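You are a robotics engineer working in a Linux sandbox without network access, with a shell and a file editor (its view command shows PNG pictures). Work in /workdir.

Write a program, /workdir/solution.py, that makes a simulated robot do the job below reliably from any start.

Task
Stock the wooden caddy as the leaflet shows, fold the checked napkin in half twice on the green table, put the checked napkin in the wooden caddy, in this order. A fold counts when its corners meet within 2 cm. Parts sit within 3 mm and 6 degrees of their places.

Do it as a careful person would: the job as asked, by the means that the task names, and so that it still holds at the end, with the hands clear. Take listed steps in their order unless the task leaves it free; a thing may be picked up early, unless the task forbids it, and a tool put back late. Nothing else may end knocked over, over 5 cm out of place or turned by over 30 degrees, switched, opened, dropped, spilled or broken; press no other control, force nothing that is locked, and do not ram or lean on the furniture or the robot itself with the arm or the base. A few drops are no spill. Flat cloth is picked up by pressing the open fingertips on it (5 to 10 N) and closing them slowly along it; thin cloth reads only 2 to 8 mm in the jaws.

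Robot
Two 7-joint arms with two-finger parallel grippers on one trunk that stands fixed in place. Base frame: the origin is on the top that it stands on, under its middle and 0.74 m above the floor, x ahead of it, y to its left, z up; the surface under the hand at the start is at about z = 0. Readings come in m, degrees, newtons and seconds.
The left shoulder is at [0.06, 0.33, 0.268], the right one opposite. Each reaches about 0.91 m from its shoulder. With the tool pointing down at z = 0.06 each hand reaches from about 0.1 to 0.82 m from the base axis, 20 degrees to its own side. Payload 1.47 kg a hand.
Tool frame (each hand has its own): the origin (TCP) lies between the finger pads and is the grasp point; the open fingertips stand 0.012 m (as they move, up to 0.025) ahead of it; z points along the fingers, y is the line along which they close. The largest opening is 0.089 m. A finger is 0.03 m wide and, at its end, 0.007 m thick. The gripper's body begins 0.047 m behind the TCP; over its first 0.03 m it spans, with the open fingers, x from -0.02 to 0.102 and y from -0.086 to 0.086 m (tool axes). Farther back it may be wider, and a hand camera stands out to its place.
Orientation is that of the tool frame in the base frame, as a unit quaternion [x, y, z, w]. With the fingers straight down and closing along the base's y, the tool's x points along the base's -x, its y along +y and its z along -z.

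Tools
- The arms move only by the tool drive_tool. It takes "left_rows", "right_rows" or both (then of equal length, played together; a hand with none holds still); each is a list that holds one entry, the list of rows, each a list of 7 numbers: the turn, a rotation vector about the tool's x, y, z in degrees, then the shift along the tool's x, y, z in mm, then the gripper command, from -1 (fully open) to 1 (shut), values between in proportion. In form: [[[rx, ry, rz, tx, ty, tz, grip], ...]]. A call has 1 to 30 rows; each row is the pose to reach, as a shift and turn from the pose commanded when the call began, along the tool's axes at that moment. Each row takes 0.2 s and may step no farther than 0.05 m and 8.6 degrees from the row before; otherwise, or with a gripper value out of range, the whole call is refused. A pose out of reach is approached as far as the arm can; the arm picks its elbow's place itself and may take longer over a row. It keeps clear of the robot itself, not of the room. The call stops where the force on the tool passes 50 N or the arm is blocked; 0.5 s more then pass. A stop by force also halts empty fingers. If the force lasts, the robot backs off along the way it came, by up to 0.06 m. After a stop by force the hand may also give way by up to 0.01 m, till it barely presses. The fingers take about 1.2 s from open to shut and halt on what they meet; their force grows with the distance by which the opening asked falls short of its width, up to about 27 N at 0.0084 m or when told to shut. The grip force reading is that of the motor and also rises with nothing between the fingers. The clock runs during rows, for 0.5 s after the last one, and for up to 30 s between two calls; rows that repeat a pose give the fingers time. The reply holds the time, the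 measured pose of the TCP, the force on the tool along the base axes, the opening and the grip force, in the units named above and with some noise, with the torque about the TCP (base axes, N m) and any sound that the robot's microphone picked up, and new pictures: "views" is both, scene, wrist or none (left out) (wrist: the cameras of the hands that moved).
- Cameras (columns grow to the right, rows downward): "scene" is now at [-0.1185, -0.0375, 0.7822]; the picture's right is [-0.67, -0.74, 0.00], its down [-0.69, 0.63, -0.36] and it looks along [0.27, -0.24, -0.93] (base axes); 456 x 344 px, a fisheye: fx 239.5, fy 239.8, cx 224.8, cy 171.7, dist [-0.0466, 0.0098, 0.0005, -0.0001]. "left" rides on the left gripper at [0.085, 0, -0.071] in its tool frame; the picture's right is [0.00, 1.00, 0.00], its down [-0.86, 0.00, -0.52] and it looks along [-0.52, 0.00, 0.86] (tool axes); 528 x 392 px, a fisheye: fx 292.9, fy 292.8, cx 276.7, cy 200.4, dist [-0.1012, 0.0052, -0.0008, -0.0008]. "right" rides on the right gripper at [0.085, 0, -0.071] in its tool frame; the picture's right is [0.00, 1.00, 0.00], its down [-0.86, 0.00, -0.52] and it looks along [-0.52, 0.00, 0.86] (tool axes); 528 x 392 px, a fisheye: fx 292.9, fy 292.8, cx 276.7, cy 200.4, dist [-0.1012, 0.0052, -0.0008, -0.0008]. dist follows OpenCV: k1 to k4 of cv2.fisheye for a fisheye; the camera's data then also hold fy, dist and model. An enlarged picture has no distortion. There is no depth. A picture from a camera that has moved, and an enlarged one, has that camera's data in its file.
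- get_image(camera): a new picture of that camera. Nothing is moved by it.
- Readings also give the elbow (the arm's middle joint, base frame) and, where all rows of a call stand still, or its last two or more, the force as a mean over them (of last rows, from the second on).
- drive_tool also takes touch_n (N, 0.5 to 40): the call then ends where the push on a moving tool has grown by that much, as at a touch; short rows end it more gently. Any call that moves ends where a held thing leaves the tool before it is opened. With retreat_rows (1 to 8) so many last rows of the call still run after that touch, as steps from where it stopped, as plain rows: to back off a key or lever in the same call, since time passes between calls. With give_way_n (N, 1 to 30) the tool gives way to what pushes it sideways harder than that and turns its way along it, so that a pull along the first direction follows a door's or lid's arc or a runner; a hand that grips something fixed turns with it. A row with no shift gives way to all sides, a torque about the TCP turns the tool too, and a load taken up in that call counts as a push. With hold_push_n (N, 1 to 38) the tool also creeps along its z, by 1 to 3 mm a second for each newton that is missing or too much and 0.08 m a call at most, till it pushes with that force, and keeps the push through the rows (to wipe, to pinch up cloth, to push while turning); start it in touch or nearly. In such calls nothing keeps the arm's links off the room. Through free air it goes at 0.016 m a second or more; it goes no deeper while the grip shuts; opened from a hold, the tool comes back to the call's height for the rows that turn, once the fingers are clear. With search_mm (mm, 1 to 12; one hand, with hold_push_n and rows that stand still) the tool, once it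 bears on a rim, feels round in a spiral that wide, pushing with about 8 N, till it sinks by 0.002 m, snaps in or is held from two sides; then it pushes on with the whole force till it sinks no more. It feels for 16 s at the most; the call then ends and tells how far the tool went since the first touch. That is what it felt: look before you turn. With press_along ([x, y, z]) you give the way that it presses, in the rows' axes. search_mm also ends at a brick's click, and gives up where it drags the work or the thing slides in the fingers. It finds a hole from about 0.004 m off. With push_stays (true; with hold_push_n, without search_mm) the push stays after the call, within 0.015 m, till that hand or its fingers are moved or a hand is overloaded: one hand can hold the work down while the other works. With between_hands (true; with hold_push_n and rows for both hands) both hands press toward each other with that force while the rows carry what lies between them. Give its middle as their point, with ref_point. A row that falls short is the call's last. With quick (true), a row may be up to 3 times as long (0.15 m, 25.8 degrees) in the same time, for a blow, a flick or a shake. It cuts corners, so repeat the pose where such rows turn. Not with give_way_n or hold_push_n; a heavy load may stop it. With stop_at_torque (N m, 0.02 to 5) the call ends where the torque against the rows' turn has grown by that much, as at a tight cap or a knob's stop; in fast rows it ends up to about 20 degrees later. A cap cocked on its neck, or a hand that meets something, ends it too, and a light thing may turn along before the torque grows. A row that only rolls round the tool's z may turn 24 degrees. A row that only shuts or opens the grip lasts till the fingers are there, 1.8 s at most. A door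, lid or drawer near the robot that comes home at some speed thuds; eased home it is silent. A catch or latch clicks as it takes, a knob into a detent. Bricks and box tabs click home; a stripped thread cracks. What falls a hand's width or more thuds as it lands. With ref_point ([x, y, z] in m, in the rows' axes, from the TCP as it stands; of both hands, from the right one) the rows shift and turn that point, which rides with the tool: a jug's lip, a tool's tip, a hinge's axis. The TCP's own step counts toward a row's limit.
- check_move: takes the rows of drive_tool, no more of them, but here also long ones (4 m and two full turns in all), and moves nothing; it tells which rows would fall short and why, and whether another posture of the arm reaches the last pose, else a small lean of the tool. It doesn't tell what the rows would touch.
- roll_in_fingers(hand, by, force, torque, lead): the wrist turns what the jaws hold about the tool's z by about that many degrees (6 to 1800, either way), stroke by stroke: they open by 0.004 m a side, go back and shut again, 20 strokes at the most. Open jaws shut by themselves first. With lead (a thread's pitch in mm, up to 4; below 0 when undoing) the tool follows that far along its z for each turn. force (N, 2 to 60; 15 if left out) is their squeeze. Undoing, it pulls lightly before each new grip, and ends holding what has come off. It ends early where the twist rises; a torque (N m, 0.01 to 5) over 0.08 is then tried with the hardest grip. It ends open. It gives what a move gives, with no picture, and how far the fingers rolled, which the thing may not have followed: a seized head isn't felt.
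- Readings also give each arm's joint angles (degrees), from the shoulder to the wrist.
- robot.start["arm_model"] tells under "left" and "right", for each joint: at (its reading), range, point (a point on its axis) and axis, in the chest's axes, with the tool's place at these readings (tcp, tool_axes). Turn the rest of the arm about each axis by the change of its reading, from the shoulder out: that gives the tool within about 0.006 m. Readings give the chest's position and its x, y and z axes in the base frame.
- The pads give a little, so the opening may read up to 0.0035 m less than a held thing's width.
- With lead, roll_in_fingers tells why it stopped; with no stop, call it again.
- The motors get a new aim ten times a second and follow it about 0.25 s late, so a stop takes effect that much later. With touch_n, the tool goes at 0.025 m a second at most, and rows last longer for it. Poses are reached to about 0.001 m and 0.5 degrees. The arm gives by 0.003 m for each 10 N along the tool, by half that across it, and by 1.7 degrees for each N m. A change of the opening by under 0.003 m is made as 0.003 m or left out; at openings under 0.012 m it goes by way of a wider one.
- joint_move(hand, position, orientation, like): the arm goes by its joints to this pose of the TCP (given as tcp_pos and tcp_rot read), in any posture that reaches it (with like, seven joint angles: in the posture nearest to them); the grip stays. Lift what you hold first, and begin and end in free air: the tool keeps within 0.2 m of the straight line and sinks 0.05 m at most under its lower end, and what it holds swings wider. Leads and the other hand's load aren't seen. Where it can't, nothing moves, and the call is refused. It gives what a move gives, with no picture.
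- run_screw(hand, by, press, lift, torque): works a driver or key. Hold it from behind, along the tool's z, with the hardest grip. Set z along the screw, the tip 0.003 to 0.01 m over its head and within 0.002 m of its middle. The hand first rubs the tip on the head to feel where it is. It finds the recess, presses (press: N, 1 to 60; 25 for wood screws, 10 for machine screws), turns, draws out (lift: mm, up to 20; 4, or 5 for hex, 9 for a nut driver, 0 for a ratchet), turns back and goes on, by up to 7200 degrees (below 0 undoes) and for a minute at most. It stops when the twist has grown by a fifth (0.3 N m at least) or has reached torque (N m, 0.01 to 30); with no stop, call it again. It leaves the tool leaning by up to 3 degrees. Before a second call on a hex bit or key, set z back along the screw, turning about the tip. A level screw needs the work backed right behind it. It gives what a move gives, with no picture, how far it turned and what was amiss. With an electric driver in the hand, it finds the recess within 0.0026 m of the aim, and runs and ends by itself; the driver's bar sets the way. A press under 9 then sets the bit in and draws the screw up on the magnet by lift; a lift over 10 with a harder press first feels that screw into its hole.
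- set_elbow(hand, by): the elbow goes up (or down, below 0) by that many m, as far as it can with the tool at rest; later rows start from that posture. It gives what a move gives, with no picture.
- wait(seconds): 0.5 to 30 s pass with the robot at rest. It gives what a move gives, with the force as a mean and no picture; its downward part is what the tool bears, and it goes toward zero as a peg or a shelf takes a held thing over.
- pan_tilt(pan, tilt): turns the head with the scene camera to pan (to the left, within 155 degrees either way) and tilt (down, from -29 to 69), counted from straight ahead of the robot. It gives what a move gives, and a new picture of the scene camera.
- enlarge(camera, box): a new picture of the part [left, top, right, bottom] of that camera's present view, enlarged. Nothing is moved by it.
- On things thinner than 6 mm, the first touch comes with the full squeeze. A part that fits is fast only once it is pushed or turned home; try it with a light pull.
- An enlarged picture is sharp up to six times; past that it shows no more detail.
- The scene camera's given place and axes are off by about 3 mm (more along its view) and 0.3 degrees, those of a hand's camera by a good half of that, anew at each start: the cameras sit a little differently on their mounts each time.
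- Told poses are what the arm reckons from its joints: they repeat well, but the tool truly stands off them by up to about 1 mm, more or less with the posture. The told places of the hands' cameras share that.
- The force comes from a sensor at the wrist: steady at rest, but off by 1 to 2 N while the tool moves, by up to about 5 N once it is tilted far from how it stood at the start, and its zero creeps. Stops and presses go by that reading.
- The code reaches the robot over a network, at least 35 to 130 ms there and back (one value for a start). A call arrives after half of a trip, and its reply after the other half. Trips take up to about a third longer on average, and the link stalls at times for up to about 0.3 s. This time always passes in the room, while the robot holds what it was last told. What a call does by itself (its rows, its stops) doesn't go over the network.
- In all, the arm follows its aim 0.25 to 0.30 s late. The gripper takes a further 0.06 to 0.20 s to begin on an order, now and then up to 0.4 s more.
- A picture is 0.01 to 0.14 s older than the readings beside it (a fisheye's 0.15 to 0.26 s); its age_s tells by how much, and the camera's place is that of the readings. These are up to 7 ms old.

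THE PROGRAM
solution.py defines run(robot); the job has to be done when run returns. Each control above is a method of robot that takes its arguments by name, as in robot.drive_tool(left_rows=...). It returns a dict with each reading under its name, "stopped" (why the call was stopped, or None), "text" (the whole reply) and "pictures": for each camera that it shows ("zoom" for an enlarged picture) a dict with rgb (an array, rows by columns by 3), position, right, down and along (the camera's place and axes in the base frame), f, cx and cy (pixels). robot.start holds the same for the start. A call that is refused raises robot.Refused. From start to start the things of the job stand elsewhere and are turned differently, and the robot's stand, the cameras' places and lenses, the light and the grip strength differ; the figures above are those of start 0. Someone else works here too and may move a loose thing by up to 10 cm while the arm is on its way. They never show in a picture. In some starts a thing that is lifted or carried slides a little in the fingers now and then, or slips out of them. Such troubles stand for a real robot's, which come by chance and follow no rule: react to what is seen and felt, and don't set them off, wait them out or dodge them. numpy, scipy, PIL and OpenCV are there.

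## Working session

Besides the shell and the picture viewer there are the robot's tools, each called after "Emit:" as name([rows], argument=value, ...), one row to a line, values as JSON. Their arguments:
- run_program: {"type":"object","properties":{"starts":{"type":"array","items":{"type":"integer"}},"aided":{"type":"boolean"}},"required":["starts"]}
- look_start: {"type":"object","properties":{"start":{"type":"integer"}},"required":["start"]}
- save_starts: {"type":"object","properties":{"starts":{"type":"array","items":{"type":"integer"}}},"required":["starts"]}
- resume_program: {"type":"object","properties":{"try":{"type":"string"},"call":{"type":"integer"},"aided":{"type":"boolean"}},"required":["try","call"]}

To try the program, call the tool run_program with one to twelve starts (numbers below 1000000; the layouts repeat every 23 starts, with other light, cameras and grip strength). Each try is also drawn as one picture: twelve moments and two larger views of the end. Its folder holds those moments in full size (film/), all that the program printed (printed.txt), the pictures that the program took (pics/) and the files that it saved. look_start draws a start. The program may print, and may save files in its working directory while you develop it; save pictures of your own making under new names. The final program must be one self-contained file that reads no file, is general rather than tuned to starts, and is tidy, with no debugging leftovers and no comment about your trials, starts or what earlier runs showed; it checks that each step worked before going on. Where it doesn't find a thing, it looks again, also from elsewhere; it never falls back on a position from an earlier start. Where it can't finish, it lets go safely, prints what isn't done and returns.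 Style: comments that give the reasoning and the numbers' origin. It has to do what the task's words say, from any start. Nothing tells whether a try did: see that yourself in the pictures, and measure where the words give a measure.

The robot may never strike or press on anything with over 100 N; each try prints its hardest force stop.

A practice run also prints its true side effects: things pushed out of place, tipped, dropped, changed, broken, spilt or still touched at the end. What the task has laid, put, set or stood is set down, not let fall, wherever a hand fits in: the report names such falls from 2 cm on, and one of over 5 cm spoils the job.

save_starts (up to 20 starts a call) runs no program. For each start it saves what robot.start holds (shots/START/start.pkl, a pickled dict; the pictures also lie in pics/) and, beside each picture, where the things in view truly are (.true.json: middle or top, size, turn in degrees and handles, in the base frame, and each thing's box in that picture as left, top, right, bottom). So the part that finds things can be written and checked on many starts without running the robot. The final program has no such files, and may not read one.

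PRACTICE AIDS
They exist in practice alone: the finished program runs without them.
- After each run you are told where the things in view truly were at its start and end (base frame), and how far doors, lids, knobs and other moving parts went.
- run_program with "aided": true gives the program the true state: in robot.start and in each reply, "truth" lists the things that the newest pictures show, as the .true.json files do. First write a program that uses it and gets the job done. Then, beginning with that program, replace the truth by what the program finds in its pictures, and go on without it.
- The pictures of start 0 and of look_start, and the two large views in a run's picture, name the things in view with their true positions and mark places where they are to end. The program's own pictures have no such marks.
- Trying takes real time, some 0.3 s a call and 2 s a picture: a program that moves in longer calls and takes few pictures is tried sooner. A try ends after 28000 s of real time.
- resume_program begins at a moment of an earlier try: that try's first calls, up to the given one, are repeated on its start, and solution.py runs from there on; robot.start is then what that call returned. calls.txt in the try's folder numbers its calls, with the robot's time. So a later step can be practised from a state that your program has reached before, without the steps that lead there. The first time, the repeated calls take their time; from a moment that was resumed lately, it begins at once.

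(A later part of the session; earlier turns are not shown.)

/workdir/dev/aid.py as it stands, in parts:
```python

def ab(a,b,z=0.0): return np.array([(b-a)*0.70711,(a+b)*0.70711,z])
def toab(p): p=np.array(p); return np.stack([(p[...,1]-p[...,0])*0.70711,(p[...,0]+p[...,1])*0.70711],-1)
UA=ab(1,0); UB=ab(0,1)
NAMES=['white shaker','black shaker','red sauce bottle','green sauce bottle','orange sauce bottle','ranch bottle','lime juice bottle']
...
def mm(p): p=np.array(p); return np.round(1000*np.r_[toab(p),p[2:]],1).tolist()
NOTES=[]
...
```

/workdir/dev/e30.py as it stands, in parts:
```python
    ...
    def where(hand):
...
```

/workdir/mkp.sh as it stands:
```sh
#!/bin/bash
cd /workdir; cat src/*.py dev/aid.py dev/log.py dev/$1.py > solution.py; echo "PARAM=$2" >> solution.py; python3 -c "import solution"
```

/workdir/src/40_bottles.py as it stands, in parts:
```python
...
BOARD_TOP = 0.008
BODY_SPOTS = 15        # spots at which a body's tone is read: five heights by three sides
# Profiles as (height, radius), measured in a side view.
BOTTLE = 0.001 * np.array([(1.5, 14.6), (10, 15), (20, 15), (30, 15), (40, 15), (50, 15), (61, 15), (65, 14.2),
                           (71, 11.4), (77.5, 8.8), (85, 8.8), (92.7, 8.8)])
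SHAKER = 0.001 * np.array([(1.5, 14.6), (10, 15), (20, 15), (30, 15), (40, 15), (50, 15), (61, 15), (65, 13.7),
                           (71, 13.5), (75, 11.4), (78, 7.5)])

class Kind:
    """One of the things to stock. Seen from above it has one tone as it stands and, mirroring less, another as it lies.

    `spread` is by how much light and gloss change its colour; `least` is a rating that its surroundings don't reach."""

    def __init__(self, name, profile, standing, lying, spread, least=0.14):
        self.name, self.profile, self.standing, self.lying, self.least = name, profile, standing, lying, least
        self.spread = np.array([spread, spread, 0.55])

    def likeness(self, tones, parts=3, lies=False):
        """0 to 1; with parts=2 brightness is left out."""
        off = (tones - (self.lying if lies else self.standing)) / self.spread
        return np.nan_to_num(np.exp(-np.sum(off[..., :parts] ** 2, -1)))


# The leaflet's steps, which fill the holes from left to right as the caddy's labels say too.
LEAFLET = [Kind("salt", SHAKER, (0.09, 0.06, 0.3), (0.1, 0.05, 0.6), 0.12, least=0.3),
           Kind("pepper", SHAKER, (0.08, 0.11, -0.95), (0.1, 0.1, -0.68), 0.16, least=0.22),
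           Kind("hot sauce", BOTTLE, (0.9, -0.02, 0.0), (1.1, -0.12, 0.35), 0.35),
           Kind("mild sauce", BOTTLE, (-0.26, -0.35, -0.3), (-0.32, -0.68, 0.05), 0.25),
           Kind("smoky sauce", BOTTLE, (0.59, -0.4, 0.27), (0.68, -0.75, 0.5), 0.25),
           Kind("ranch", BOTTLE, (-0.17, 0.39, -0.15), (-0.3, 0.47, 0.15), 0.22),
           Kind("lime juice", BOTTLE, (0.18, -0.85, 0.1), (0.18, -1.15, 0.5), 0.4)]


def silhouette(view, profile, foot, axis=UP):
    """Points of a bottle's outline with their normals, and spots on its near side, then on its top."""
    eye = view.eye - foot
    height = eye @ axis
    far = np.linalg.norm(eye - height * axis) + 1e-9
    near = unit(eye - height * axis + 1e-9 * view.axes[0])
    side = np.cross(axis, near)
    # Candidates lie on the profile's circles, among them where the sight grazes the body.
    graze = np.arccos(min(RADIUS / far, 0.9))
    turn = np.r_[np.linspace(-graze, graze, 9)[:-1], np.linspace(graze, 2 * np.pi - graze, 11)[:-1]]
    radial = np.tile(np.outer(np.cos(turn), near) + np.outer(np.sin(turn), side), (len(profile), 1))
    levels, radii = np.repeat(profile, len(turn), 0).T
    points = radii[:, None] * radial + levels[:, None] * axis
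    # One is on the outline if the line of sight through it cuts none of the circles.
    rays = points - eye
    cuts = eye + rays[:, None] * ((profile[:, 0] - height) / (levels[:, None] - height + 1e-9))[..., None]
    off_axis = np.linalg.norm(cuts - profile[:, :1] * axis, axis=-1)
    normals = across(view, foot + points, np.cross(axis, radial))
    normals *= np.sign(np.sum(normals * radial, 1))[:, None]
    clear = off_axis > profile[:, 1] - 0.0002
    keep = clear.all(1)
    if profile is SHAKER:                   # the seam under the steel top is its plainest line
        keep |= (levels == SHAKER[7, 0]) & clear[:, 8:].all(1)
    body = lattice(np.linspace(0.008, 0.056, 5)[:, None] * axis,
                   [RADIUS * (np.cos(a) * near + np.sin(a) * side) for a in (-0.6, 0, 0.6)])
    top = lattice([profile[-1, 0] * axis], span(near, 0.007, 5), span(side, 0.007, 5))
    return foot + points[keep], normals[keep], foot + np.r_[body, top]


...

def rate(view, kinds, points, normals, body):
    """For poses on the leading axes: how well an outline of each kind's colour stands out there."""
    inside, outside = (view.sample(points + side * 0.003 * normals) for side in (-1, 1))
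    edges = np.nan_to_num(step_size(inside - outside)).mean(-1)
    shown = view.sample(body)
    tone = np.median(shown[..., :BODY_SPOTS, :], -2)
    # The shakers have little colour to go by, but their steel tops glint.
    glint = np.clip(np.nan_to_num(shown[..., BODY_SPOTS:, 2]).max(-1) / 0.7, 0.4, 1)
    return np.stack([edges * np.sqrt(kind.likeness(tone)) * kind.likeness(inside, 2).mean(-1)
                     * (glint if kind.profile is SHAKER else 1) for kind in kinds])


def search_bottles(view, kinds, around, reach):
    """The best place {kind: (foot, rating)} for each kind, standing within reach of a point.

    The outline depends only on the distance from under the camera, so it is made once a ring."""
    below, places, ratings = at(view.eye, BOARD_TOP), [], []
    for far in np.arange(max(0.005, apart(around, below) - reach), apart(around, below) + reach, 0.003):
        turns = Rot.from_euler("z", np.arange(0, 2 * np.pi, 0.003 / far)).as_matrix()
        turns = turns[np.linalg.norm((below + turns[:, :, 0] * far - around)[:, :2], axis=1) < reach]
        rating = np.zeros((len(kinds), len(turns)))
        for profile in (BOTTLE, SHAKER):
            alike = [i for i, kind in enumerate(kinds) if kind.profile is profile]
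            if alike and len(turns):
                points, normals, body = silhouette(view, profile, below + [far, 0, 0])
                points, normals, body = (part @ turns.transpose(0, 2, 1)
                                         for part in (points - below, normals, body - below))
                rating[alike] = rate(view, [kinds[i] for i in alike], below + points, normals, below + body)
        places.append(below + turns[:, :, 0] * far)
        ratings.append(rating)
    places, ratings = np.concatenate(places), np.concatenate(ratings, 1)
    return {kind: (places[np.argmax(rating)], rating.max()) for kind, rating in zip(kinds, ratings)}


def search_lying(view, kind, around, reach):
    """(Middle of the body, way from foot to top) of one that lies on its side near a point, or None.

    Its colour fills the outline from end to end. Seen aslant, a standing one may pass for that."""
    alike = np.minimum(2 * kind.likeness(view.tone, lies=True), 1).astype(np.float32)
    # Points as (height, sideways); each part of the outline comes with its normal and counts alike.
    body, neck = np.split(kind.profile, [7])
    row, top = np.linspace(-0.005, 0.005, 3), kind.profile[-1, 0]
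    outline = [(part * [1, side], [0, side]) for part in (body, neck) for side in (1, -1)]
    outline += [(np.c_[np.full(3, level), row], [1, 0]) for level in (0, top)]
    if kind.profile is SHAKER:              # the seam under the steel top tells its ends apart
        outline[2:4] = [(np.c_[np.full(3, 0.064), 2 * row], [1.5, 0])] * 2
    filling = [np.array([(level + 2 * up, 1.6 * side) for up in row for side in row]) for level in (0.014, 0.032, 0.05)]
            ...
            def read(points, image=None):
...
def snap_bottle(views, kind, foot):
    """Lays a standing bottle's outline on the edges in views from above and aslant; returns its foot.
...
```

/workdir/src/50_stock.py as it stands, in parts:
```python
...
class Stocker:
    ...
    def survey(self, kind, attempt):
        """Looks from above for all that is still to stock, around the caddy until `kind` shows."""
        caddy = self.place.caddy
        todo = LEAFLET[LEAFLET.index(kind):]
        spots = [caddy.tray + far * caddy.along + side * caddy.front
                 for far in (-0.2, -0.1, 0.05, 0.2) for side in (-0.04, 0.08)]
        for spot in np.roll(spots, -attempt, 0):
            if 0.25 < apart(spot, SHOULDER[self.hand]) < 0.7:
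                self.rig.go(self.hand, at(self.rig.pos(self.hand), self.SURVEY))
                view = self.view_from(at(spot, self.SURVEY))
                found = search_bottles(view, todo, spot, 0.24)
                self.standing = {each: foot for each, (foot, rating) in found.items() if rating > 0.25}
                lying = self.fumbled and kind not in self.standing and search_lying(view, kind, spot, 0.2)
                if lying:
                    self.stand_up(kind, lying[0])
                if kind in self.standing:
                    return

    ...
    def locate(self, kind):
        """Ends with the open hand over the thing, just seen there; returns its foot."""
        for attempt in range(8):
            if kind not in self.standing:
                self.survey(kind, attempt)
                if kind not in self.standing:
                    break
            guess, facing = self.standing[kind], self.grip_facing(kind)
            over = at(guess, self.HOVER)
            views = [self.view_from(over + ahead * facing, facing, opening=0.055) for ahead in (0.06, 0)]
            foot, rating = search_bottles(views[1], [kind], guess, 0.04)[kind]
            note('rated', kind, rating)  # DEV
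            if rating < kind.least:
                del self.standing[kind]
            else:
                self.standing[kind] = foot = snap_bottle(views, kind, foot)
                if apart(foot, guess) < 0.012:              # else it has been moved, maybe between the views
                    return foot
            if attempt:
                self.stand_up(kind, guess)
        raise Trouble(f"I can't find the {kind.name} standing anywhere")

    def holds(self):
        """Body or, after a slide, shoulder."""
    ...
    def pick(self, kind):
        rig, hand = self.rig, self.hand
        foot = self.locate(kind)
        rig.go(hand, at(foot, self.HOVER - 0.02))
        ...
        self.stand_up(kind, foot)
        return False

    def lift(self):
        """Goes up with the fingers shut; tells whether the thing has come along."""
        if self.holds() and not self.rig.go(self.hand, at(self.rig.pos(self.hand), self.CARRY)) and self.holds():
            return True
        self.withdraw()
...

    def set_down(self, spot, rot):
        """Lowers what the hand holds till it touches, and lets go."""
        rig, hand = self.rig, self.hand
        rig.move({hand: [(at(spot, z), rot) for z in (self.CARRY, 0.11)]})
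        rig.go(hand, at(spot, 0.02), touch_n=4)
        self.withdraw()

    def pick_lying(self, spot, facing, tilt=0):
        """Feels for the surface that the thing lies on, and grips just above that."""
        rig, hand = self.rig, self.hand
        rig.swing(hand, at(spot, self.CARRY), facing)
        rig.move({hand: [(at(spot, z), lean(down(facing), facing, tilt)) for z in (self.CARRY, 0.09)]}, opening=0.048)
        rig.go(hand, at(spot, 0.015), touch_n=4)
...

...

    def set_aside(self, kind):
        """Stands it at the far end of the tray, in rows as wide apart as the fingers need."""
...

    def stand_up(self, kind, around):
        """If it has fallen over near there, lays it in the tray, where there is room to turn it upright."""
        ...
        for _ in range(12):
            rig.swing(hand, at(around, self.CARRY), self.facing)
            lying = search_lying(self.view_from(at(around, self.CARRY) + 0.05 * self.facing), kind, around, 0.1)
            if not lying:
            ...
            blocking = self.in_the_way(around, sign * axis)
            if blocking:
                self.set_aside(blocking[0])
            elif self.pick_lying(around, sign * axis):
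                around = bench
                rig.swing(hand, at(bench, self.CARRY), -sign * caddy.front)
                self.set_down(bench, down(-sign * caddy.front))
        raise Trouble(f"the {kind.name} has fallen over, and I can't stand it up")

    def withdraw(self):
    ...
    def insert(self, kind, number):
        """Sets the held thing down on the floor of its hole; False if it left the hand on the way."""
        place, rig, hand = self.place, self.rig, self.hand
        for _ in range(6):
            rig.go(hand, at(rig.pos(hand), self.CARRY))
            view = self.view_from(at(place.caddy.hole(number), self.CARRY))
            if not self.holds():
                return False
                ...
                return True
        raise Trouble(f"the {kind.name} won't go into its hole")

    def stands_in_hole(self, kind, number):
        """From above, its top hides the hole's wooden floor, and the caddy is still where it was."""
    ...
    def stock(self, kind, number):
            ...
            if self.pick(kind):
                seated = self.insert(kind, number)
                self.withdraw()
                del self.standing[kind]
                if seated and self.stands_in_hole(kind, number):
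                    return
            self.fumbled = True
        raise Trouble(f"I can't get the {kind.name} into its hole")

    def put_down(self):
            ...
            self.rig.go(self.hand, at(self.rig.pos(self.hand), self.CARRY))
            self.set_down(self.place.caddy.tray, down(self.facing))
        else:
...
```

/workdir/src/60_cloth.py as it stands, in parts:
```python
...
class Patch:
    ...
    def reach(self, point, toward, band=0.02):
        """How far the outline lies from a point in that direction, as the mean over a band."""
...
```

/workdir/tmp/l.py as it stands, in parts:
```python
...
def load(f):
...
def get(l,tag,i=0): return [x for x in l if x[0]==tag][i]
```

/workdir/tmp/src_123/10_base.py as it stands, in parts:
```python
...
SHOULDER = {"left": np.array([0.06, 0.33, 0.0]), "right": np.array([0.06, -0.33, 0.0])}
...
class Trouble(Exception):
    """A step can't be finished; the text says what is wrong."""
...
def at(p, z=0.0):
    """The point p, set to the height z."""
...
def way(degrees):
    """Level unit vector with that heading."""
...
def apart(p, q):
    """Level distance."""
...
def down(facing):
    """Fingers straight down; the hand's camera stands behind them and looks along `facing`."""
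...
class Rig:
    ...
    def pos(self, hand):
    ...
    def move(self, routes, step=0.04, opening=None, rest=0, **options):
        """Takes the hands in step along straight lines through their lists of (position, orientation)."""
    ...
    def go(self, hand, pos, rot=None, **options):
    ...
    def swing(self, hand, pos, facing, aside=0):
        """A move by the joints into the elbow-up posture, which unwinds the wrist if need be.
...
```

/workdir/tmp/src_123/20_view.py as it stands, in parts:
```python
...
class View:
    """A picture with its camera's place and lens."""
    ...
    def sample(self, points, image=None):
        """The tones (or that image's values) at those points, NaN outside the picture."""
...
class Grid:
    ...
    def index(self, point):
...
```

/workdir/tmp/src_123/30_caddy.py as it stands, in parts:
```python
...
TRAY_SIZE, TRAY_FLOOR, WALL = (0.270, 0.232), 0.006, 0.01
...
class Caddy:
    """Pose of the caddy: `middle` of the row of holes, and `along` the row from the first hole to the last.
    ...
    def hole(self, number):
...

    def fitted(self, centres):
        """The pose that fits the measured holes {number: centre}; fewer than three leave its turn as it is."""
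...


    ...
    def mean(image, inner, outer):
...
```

```bash
cd /workdir && cat > tmp/a7.py <<'EOF'
exec(open('tmp/l.py').read())
R={k:[] for k in range(7)}; ims={}
for f in sorted(glob.glob('runs/13[5678]_*/log.pkl')):
    L,N=pickle.load(open(f,'rb'))
    for c,p,t,h in L:
        if c!='right': continue
        v=None
        for k in range(7):
            x=t.get(NAMES[k])
            if not x or x['tilt']>3: continue
            a,b=toab(x['centre']); 
            if not(-0.65<a<-0.39 and 0.09<b<0.31) or x['centre'][2]>0.06: continue
            foot=at(x['centre'],0.006); v=v or View(p)
            if not 0.06<apart(v.eye,foot)<0.2: continue
            pts,n,body=silhouette(v,LEAFLET[k].profile,foot); bt=np.median(v.sample(body[:15]),0)
            if np.isnan(bt).any(): continue
            ins=np.nanmedian(v.sample(pts-0.003*n),0)
            R[k].append(np.r_[bt,ins,rate(v,[LEAFLET[k]],pts,n,body)])
for k in range(7):
    A=np.array(R[k]); print(LEAFLET[k].name,len(A),LEAFLET[k].standing,LEAFLET[k].lying,'\n  ',np.median(A,0) if len(A) else '',A.std(0)[:3] if len(A) else '')
EOF
python3 tmp/a7.py; python3 tmp/x.py 138_start188 36 75 | cut -c1-170; python3 tmp/x.py 138_start193 100 112 | cut -c1-250
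```

```text
salt 7 (0.09, 0.06, 0.3) (0.1, 0.05, 0.6) 
   [ 0.18 -0.03  0.5   0.18 -0.03  0.23  0.09] [0.08 0.1  0.23]
pepper 18 (0.08, 0.11, -0.95) (0.1, 0.1, -0.68) 
   [ 0.4  -0.43 -0.62  0.25 -0.13 -0.12  0.  ] [0.02 0.06 0.21]
hot sauce 3 (0.9, -0.02, 0.0) (1.1, -0.12, 0.35) 
   [ 0.99 -0.66 -0.13  0.95 -0.39 -0.01  0.08] [0.18 0.09 0.07]
mild sauce 13 (-0.26, -0.35, -0.3) (-0.32, -0.68, 0.05) 
   [ 0.11 -0.78 -0.21 -0.04 -0.63 -0.12  0.01] [0.14 0.16 0.12]
smoky sauce 6 (0.59, -0.4, 0.27) (0.68, -0.75, 0.5) 
   [ 0.7  -0.99  0.34  0.65 -0.75  0.43  0.02] [0.02 0.12 0.05]
ranch 18 (-0.17, 0.39, -0.15) (-0.3, 0.47, 0.15) 
   [ 0.14  0.28 -0.27  0.01  0.37 -0.04  0.14] [0.08 0.08 0.1 ]
lime juice 4 (0.18, -0.85, 0.1) (0.18, -1.15, 0.5) 
   [ 0.27 -1.39  0.26  0.24 -1.02  0.36  0.18] [0.03 0.17 0.16]
36 drive_tool {} [4] l[-42, 467, 380]w88.8 r[-726, 275, 160]w54.9 
37 get_image {'camera': 'right'} [] l[-42, 467, 380]w88.8 r[-726, 275, 160]w54.9 
38 joint_move {'hand': 'right', 'position': [0.7089495167665505, [] l[-42, 467, 380]w88.8 r[-727, 276, 205]w54.9 
39 drive_tool {} [4] l[-42, 467, 380]w88.8 r[-777, 280, 205]w54.3 
40 get_image {'camera': 'right'} [] l[-42, 467, 380]w88.8 r[-777, 280, 205]w54.3 
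41 joint_move {'hand': 'right', 'position': [0.7069087004400199, [] l[-42, 467, 380]w88.8 r[-740, 260, 205]w54.3 
42 drive_tool {} [4] l[-42, 467, 380]w88.8 r[-790, 265, 205]w54.9 
43 get_image {'camera': 'right'} [] l[-42, 467, 380]w88.8 r[-790, 265, 205]w54.9 
44 drive_tool {} [4] l[-42, 467, 380]w88.8 r[-816, 263, 179]w54.3 right hand out of reach, approached as far as the arm can: row 2 (row 2: the arm is stretched; short by 
45 get_image {'camera': 'right'} [] l[-42, 467, 380]w88.8 r[-816, 263, 179]w54.3 
46 drive_tool {} [4] l[-42, 467, 380]w88.8 r[-778, 256, 160]w54.9 
47 get_image {'camera': 'right'} [] l[-42, 467, 380]w88.8 r[-778, 256, 160]w54.9 
48 drive_tool {} [1] l[-42, 467, 380]w88.8 r[-773, 258, 140]w54.9 
49 drive_tool {'touch_n': 6} [2] l[-42, 467, 380]w88.8 r[-774, 258, 64]w54.9 
50 drive_tool {} [1] l[-42, 467, 380]w88.8 r[-774, 258, 64]w29.7 
51 drive_tool {} [4] l[-42, 467, 380]w88.8 r[-774, 258, 205]w29.7 
52 drive_tool {} [7] l[-42, 467, 380]w88.8 r[-629, 200, 110]w29.7 
53 drive_tool {'touch_n': 4} [3] l[-42, 467, 380]w88.8 r[-628, 200, 62]w29.7 stopped in row 2 (right hand): the force on the tool changed by as much as was asked; the com
54 drive_tool {} [1] l[-42, 467, 380]w88.8 r[-629, 200, 62]w47.7 
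55 drive_tool {} [3] l[-42, 467, 380]w88.8 r[-629, 200, 160]w47.7 
56 joint_move {'hand': 'right', 'position': [0.7069495167665505, [] l[-42, 467, 380]w88.8 r[-739, 262, 205]w47.7 
57 drive_tool {} [4] l[-42, 467, 380]w88.8 r[-788, 266, 206]w47.7 
58 get_image {'camera': 'right'} [] l[-42, 467, 380]w88.8 r[-788, 266, 206]w47.7 
59 drive_tool {} [5] l[-42, 467, 380]w88.8 r[-742, 205, 160]w54.9 
60 get_image {'camera': 'right'} [] l[-42, 467, 380]w88.8 r[-742, 205, 160]w54.9 
61 drive_tool {} [4] l[-42, 467, 380]w88.8 r[-681, 199, 160]w54.9 
62 get_image {'camera': 'right'} [] l[-42, 467, 380]w88.8 r[-681, 199, 160]w54.9 
63 drive_tool {} [4] l[-42, 467, 380]w88.8 r[-743, 162, 160]w54.9 
64 get_image {'camera': 'right'} [] l[-42, 467, 380]w88.8 r[-743, 162, 160]w54.9 
65 drive_tool {} [4] l[-42, 467, 380]w88.8 r[-683, 155, 159]w54.9 
66 get_image {'camera': 'right'} [] l[-42, 467, 380]w88.8 r[-683, 155, 159]w54.9 
67 drive_tool {} [1] l[-42, 467, 380]w88.8 r[-681, 145, 141]w54.9 
68 drive_tool {'touch_n': 6} [2] l[-42, 467, 380]w88.8 r[-680, 144, 64]w54.9 
69 drive_tool {} [1] l[-42, 467, 380]w88.8 r[-680, 144, 64]w0.0 
70 drive_tool {} [1] l[-42, 467, 380]w88.8 r[-680, 144, 64]w48.0 
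71 drive_tool {} [3] l[-42, 467, 380]w88.8 r[-680, 144, 160]w48.0 
72 joint_move {'hand': 'right', 'position': [0.5829613063616178, [] l[-42, 467, 380]w88.8 r[-680, 144, 205]w48.0 
73 drive_tool {} [4] l[-42, 467, 380]w88.8 r[-730, 150, 205]w48.0 
74 get_image {'camera': 'right'} [] l[-42, 467, 380]w88.8 r[-730, 150, 205]w48.0 
75 joint_move {'hand': 'right', 'position': [0.6094919186065157, [] l[-42, 467, 380]w88.8 r[-682, 180, 205]w48.0 
100 drive_tool {} [5] l[-43, 466, 380]w88.7 r[-818, 267, 158]w54.7 right hand out of reach, approached as far as the arm can: row 2 (row 2: the arm is stretched; short by 0.016 m and 0.0 degrees)
101 get_image {'camera': 'right'} [] l[-43, 466, 380]w88.7 r[-818, 267, 158]w54.7 
102 drive_tool {} [3] l[-42, 466, 380]w88.7 r[-804, 272, 161]w54.7 
103 get_image {'camera': 'right'} [] l[-42, 466, 380]w88.7 r[-804, 272, 161]w54.7 
104 drive_tool {} [1] l[-42, 466, 380]w88.7 r[-806, 271, 142]w54.7 
105 drive_tool {'touch_n': 6} [2] l[-42, 466, 380]w88.7 r[-806, 271, 62]w54.7 
106 drive_tool {} [1] l[-42, 466, 380]w88.7 r[-806, 271, 62]w0.0 
107 drive_tool {} [1] l[-42, 466, 380]w88.7 r[-806, 271, 62]w47.9 
108 drive_tool {} [3] l[-42, 466, 380]w88.7 r[-806, 271, 159]w47.9 
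109 drive_tool {} [1] l[-42, 466, 380]w88.7 r[-806, 271, 160]w47.9 
110 drive_tool {} [1] l[-42, 466, 380]w88.7 r[-806, 271, 160]w47.9 
```

```bash
cd /workdir && python3 - <<'EOF'
p='src/40_bottles.py'; s=open(p).read()
a=s.index('class Kind:'); b=s.index('def silhouette(')
s=s[:a]+'''class Kind:
    """One of the things to stock. It is glossy and mirrors what it is on, so it has a tone for each case.

    `spread` is by how much the light changes its colour; `least` is a rating that its surroundings don't reach."""

    def __init__(self, name, profile, tones, spread, least=0.14):
        self.name, self.profile, self.tones, self.least = name, profile, np.array(tones), least
        self.spread = np.array([spread, spread, 0.55])

    def likeness(self, tones, case=ON_BOARD, parts=3):
        """0 to 1; with parts=2 brightness is left out."""
        return np.nan_to_num(np.exp(-np.sum(((tones - self.tones[case]) / self.spread)[..., :parts] ** 2, -1)))


# The leaflet's steps, which fill the holes from left to right as the caddy's labels say too.
LEAFLET = [Kind("salt", SHAKER, [(0.09, 0.06, 0.3), (0.18, -0.03, 0.45), (0.1, 0.05, 0.6)], 0.12, least=0.3),
           Kind("pepper", SHAKER, [(0.08, 0.11, -0.95), (0.34, -0.32, -0.62), (0.1, 0.1, -0.68)], 0.16, least=0.22),
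           Kind("hot sauce", BOTTLE, [(0.9, -0.02, 0.0), (0.97, -0.52, -0.1), (1.1, -0.12, 0.35)], 0.35),
           Kind("mild sauce", BOTTLE, [(-0.26, -0.35, -0.3), (0.04, -0.7, -0.2), (-0.32, -0.68, 0.05)], 0.25),
           Kind("smoky sauce", BOTTLE, [(0.59, -0.4, 0.27), (0.68, -0.87, 0.35), (0.68, -0.75, 0.5)], 0.25),
           Kind("ranch", BOTTLE, [(-0.17, 0.39, -0.15), (0.04, 0.33, -0.2), (-0.3, 0.47, 0.15)], 0.22),
           Kind("lime juice", BOTTLE, [(0.18, -0.85, 0.1), (0.25, -1.2, 0.3), (0.18, -1.15, 0.5)], 0.4)]


'''+s[b:]
s=s.replace("BODY_SPOTS = 15 ","ON_BOARD, ON_WOOD, LYING = range(3)         # the table mirrors much as the board does\nBODY_SPOTS = 15 ")
s=s.replace('''def rate(view, kinds, points, normals, body):
    """For poses on the leading axes: how well an outline of each kind's colour stands out there."""''','''def rate(view, kinds, points, normals, body, cases):
    """For each pose on the first axis: how well an outline of each kind's colour stands out there."""''')
s=s.replace("np.sqrt(kind.likeness(tone)) * kind.likeness(inside, 2).mean(-1)","np.sqrt(kind.likeness(tone, cases)) * kind.likeness(inside, cases[:, None], 2).mean(-1)")
s=s.replace("def search_bottles(view, kinds, around, reach):","def search_bottles(view, kinds, around, reach, caddy):")
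s=s.replace('''        rating = np.zeros((len(kinds), len(turns)))
''','''        feet = below + turns[:, :, 0] * far
        rating, cases = np.zeros((len(kinds), len(feet))), np.where(caddy.in_tray(feet), ON_WOOD, ON_BOARD)
''')
s=s.replace("below + points, normals, below + body)","below + points, normals, below + body, cases)").replace("places.append(below + turns[:, :, 0] * far)","places.append(feet)")
s=s.replace("kind.likeness(view.tone, lies=True)","kind.likeness(view.tone, LYING)")
open(p,'w').write(s)
p='src/30_caddy.py'; s=open(p).read()
s=s.replace('''    def fitted(self''','''    def in_tray(self, points):
        return np.all(2 * np.abs((points - self.tray) @ np.array([self.along, self.front]).T) < TRAY_SIZE, -1)

    def fitted(self''')
open(p,'w').write(s)
p='src/50_stock.py'; s=open(p).read()
s=s.replace("search_bottles(view, todo, spot, 0.24)","search_bottles(view, todo, spot, 0.24, caddy)").replace("search_bottles(views[1], [kind], guess, 0.04)[kind]","search_bottles(views[1], [kind], guess, 0.04, self.place.caddy)[kind]")
s=s.replace('''    def pick_lying(self''','''    def turn_to(self, spot, facing):
        """By the joints, since the wrist may have to unwind, and not so far out that the arm is stretched."""
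        shoulder = SHOULDER[self.hand]
        self.rig.go(self.hand, at(self.rig.pos(self.hand), self.CARRY))
        self.rig.swing(self.hand, at(shoulder + (spot - shoulder) * min(1, 0.6 / apart(spot, shoulder)), self.CARRY),
                       facing)

    def pick_lying(self''')
s=s.replace("        rig.swing(hand, at(spot, self.CARRY), facing)\n","        self.turn_to(spot, facing)\n")
s=s.replace("            rig.swing(hand, at(around, self.CARRY), self.facing)\n","            self.turn_to(around, self.facing)\n")
s=s.replace("                rig.swing(hand, at(bench, self.CARRY), -sign * caddy.front)\n","                self.turn_to(bench, -sign * caddy.front)\n")
s=s.replace("for z in (self.CARRY, 0.09)]}, opening=0.048)","for z in (0.17, 0.09)]}, opening=0.048)")
a=s.index('    def set_aside('); b=s.index('    def stand_up(')
s=s[:a]+'''    def set_aside(self, kind, away_from):
        """Stands what the hand holds at the board's end of the tray, in rows as wide apart as the fingers need."""
        caddy = self.place.caddy
        spots = [caddy.tray - far * caddy.along + side * caddy.front
                 for far, side in ((0.11, 0), (0.11, 0.08), (0.11, -0.08), (0.055, 0.04), (0.055, -0.04))]
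        spot = max(spots, key=lambda spot: (all(apart(spot, foot) > 0.04 for foot in self.standing.values()),
                                            apart(spot, away_from)))
        self.set_down(spot, down(self.facing))
        self.standing[kind] = spot

'''+s[b:]
s=s.replace('''            if blocking:
                self.set_aside(blocking[0])
''','''            if blocking:
                if self.pick(blocking[0]):
                    self.set_aside(blocking[0], around)
''')
s=s.replace('''        """Sets the held thing down on the floor of its hole; False if it left the hand on the way."""
        place, rig, hand = self.place, self.rig, self.hand
        for _ in range(6):''','''        """Sets the held thing down on the floor of its hole; False if it left the hand or won't go in."""
        place, rig, hand = self.place, self.rig, self.hand
        for _ in range(3):''')
s=s.replace('''        raise Trouble(f"the {kind.name} won't go into its hole")
''','''        return False
''')
s=s.replace('''                seated = self.insert(kind, number)
                self.withdraw()
                del self.standing[kind]
                if seated and self.stands_in_hole(kind, number):
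                    return
''','''                del self.standing[kind]
                seated = self.insert(kind, number)
                if not seated and self.holds():             # askew in the fingers, maybe: it needs a fresh grip
                    self.set_aside(kind, self.place.caddy.hole(number))
                else:
                    self.withdraw()
                if seated and self.stands_in_hole(kind, number):
                    return
''')
s=s.replace('''        rig.move({hand: [(at(spot, z), rot) for z in (self.CARRY, 0.11)]})
''','''        rig.go(hand, at(rig.pos(hand), self.CARRY))
        rig.move({hand: [(at(spot, z), rot) for z in (self.CARRY, 0.11)]})
''')
s=s.replace('''            self.rig.go(self.hand, at(self.rig.pos(self.hand), self.CARRY))
            self.set_down(self.place.caddy.tray''','''            self.set_down(self.place.caddy.tray''')
open(p,'w').write(s)
EOF
grep -n "likeness\|search_bottles" src/[5-9]*.py; cat > tmp/a8.py <<'EOF'
exec(open('tmp/l.py').read())
from multiprocessing import Pool
CAD=Caddy(ab(-0.5196,0.038),UA)
def one(f):
    L,N=pickle.load(open(f,'rb')); out=[]
    for c,p,t,h in L:
        if c!='right': continue
        v=None
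        for k in range(7):
            x=t.get(NAMES[k])
            if not x or x['tilt']>3 or x['centre'][2]>0.06 or not CAD.in_tray(np.array(x['centre'])): continue
            foot=at(x['centre'],0.006); v=v or View(p)
            if not 0.06<apart(v.eye,foot)<0.2 or np.isnan(v.sample(foot)).any(): continue
            q,r=search_bottles(v,[LEAFLET[k]],foot,0.04,CAD)[LEAFLET[k]]; out.append((k,r,1000*apart(q,foot)))
    return out
def empty(f):
    L,N=pickle.load(open(f,'rb')); V=[View(p) for c,p,t,h in L[:12] if c=='right' and CAD.in_tray(h['right'][0])][:1]
    return [[r for q,r in search_bottles(v,LEAFLET,CAD.tray,0.13,CAD).values()] for v in V]
with Pool(2) as P:
    R=sum(P.map(one,sorted(glob.glob('runs/13[5678]_*/log.pkl'))),[])
    E=sum(P.map(empty,sorted(glob.glob('runs/134_*/log.pkl'))),[])
for k in range(7):
    A=np.array([x[1:] for x in R if x[0]==k]); print(LEAFLET[k].name,len(A),np.percentile(A[:,0],[0,25,50,100]),np.percentile(A[:,1],[50,100]))
print(np.array(E))
EOF
python3 tmp/a8.py
```

```text
src/50_stock.py:105:                found = search_bottles(view, todo, spot, 0.24, caddy)
src/50_stock.py:135:            foot, rating = search_bottles(views[1], [kind], guess, 0.04, self.place.caddy)[kind]
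salt 7 [0.01 0.33 0.49 0.74] [3.1  6.14]
pepper 18 [0.19 0.24 0.25 0.35] [ 9.38 17.37]
hot sauce 3 [0.18 0.27 0.37 0.48] [4.03 4.11]
mild sauce 13 [0.12 0.25 0.31 0.49] [ 4.01 25.34]
smoky sauce 6 [0.38 0.44 0.47 0.58] [ 2.53 10.  ]
ranch 18 [0.4  0.43 0.48 0.58] [2.09 5.13]
lime juice 4 [0.46 0.6  0.7  0.78] [ 4.71 19.06]
[]
```

```bash
cd /workdir && cat > tmp/a9.py <<'EOF'
exec(open('tmp/l.py').read())
CAD=Caddy(ab(-0.5196,0.038),UA)
for f in sorted(glob.glob('runs/13[5678]_*/log.pkl')):
    L,N=pickle.load(open(f,'rb'))
    for i,(c,p,t,h) in enumerate(L):
        if c!='right' or abs(h['right'][0][2]-0.16)>0.003 or not CAD.in_tray(h['right'][0]): continue
        for k in range(7):
            x=t.get(NAMES[k])
            if x and x['tilt']<3 and apart(x['centre'],h['right'][0])<0.015:
                V=[View(L[i-1][1]),View(p)]; q,r=search_bottles(V[1],[LEAFLET[k]],h['right'][0],0.04,CAD)[LEAFLET[k]]
                s=snap_bottle(V,LEAFLET[k],q); s2=snap_bottle(V,LEAFLET[k],h['right'][0]); C=at(x['centre'],0.006)
                print(f[5:17],k,'%.2f'%r,mm(q-C)[:2],mm(s-C),mm(s2-C))
for f in sorted(glob.glob('runs/134_*/log.pkl'))[:6]:
    L,N=pickle.load(open(f,'rb')); V=[View(p) for c,p,t,h in L[:12] if c=='right' and abs(h['right'][0][2]-0.22)<0.01][1:2]
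    print([np.array([r for q,r in search_bottles(v,LEAFLET,CAD.tray,0.13,CAD).values()]) for v in V])
EOF
python3 tmp/a9.py
```

```text
135_start178 5 0.45 [-2.3, 1.3] [-0.3, 0.0, 2.0] [-0.2, -0.0, 2.0]
135_start178 5 0.48 [-2.4, 0.3] [-0.8, -0.1, 2.0] [-0.8, -0.0, 2.0]
135_start178 5 0.47 [-2.0, 0.3] [-0.3, -0.0, 2.0] [-0.2, 0.0, 2.0]
135_start178 5 0.41 [-2.7, -0.9] [-0.9, -0.1, 2.0] [-0.8, -0.2, 2.0]
135_start178 5 0.50 [-2.4, 1.1] [-0.8, 0.3, 2.0] [-0.7, 0.3, 2.0]
135_start178 5 0.44 [-2.4, -0.6] [-0.6, -0.1, 2.0] [-0.7, -0.1, 2.0]
135_start178 5 0.53 [-2.0, 0.4] [-0.6, -0.0, 2.0] [-0.6, 0.1, 2.0]
136_start188 5 0.42 [-1.9, 1.6] [-0.1, 0.6, 2.0] [0.0, 0.5, 2.0]
136_start192 5 0.42 [0.9, -0.5] [-0.1, -1.5, 2.0] [-0.1, -1.5, 2.0]
138_start188 3 0.36 [0.6, 1.9] [-0.8, 0.6, 2.0] [-0.9, 0.6, 2.0]
138_start189 5 0.33 [-2.2, 1.0] [-0.4, -0.7, 2.0] [-0.4, -0.8, 2.0]
138_start189 6 0.66 [0.0, 1.1] [0.3, -0.7, 2.0] [0.3, -0.7, 2.0]
138_start190 5 0.43 [4.9, 2.9] [4.1, 1.9, 2.0] [4.1, 1.9, 2.0]
138_start192 6 0.77 [0.6, -0.5] [0.5, -0.8, 2.0] [0.4, -0.7, 2.0]
138_start195 1 0.31 [1.2, 4.1] [-0.2, 0.8, 2.0] [-0.2, 0.8, 2.0]
[array([0.06, 0.05, 0.01, 0.  , 0.11, 0.  , 0.02])]
[array([0.05, 0.06, 0.01, 0.  , 0.12, 0.  , 0.02])]
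[array([0.07, 0.06, 0.  , 0.  , 0.1 , 0.  , 0.02])]
[array([0.01, 0.07, 0.01, 0.  , 0.13, 0.  , 0.02])]
[array([0.07, 0.06, 0.  , 0.  , 0.11, 0.01, 0.02])]
[array([0.06, 0.07, 0.01, 0.  , 0.14, 0.  , 0.03])]
```

```bash
cd /workdir && sed -i 's/(0.68, -0.75, 0.5)\], 0.25)/(0.68, -0.75, 0.5)], 0.25, least=0.2)/' src/40_bottles.py && ./mkp.sh e32 "dict(n=3,tilt=14)"
```

```text
(no output)
```

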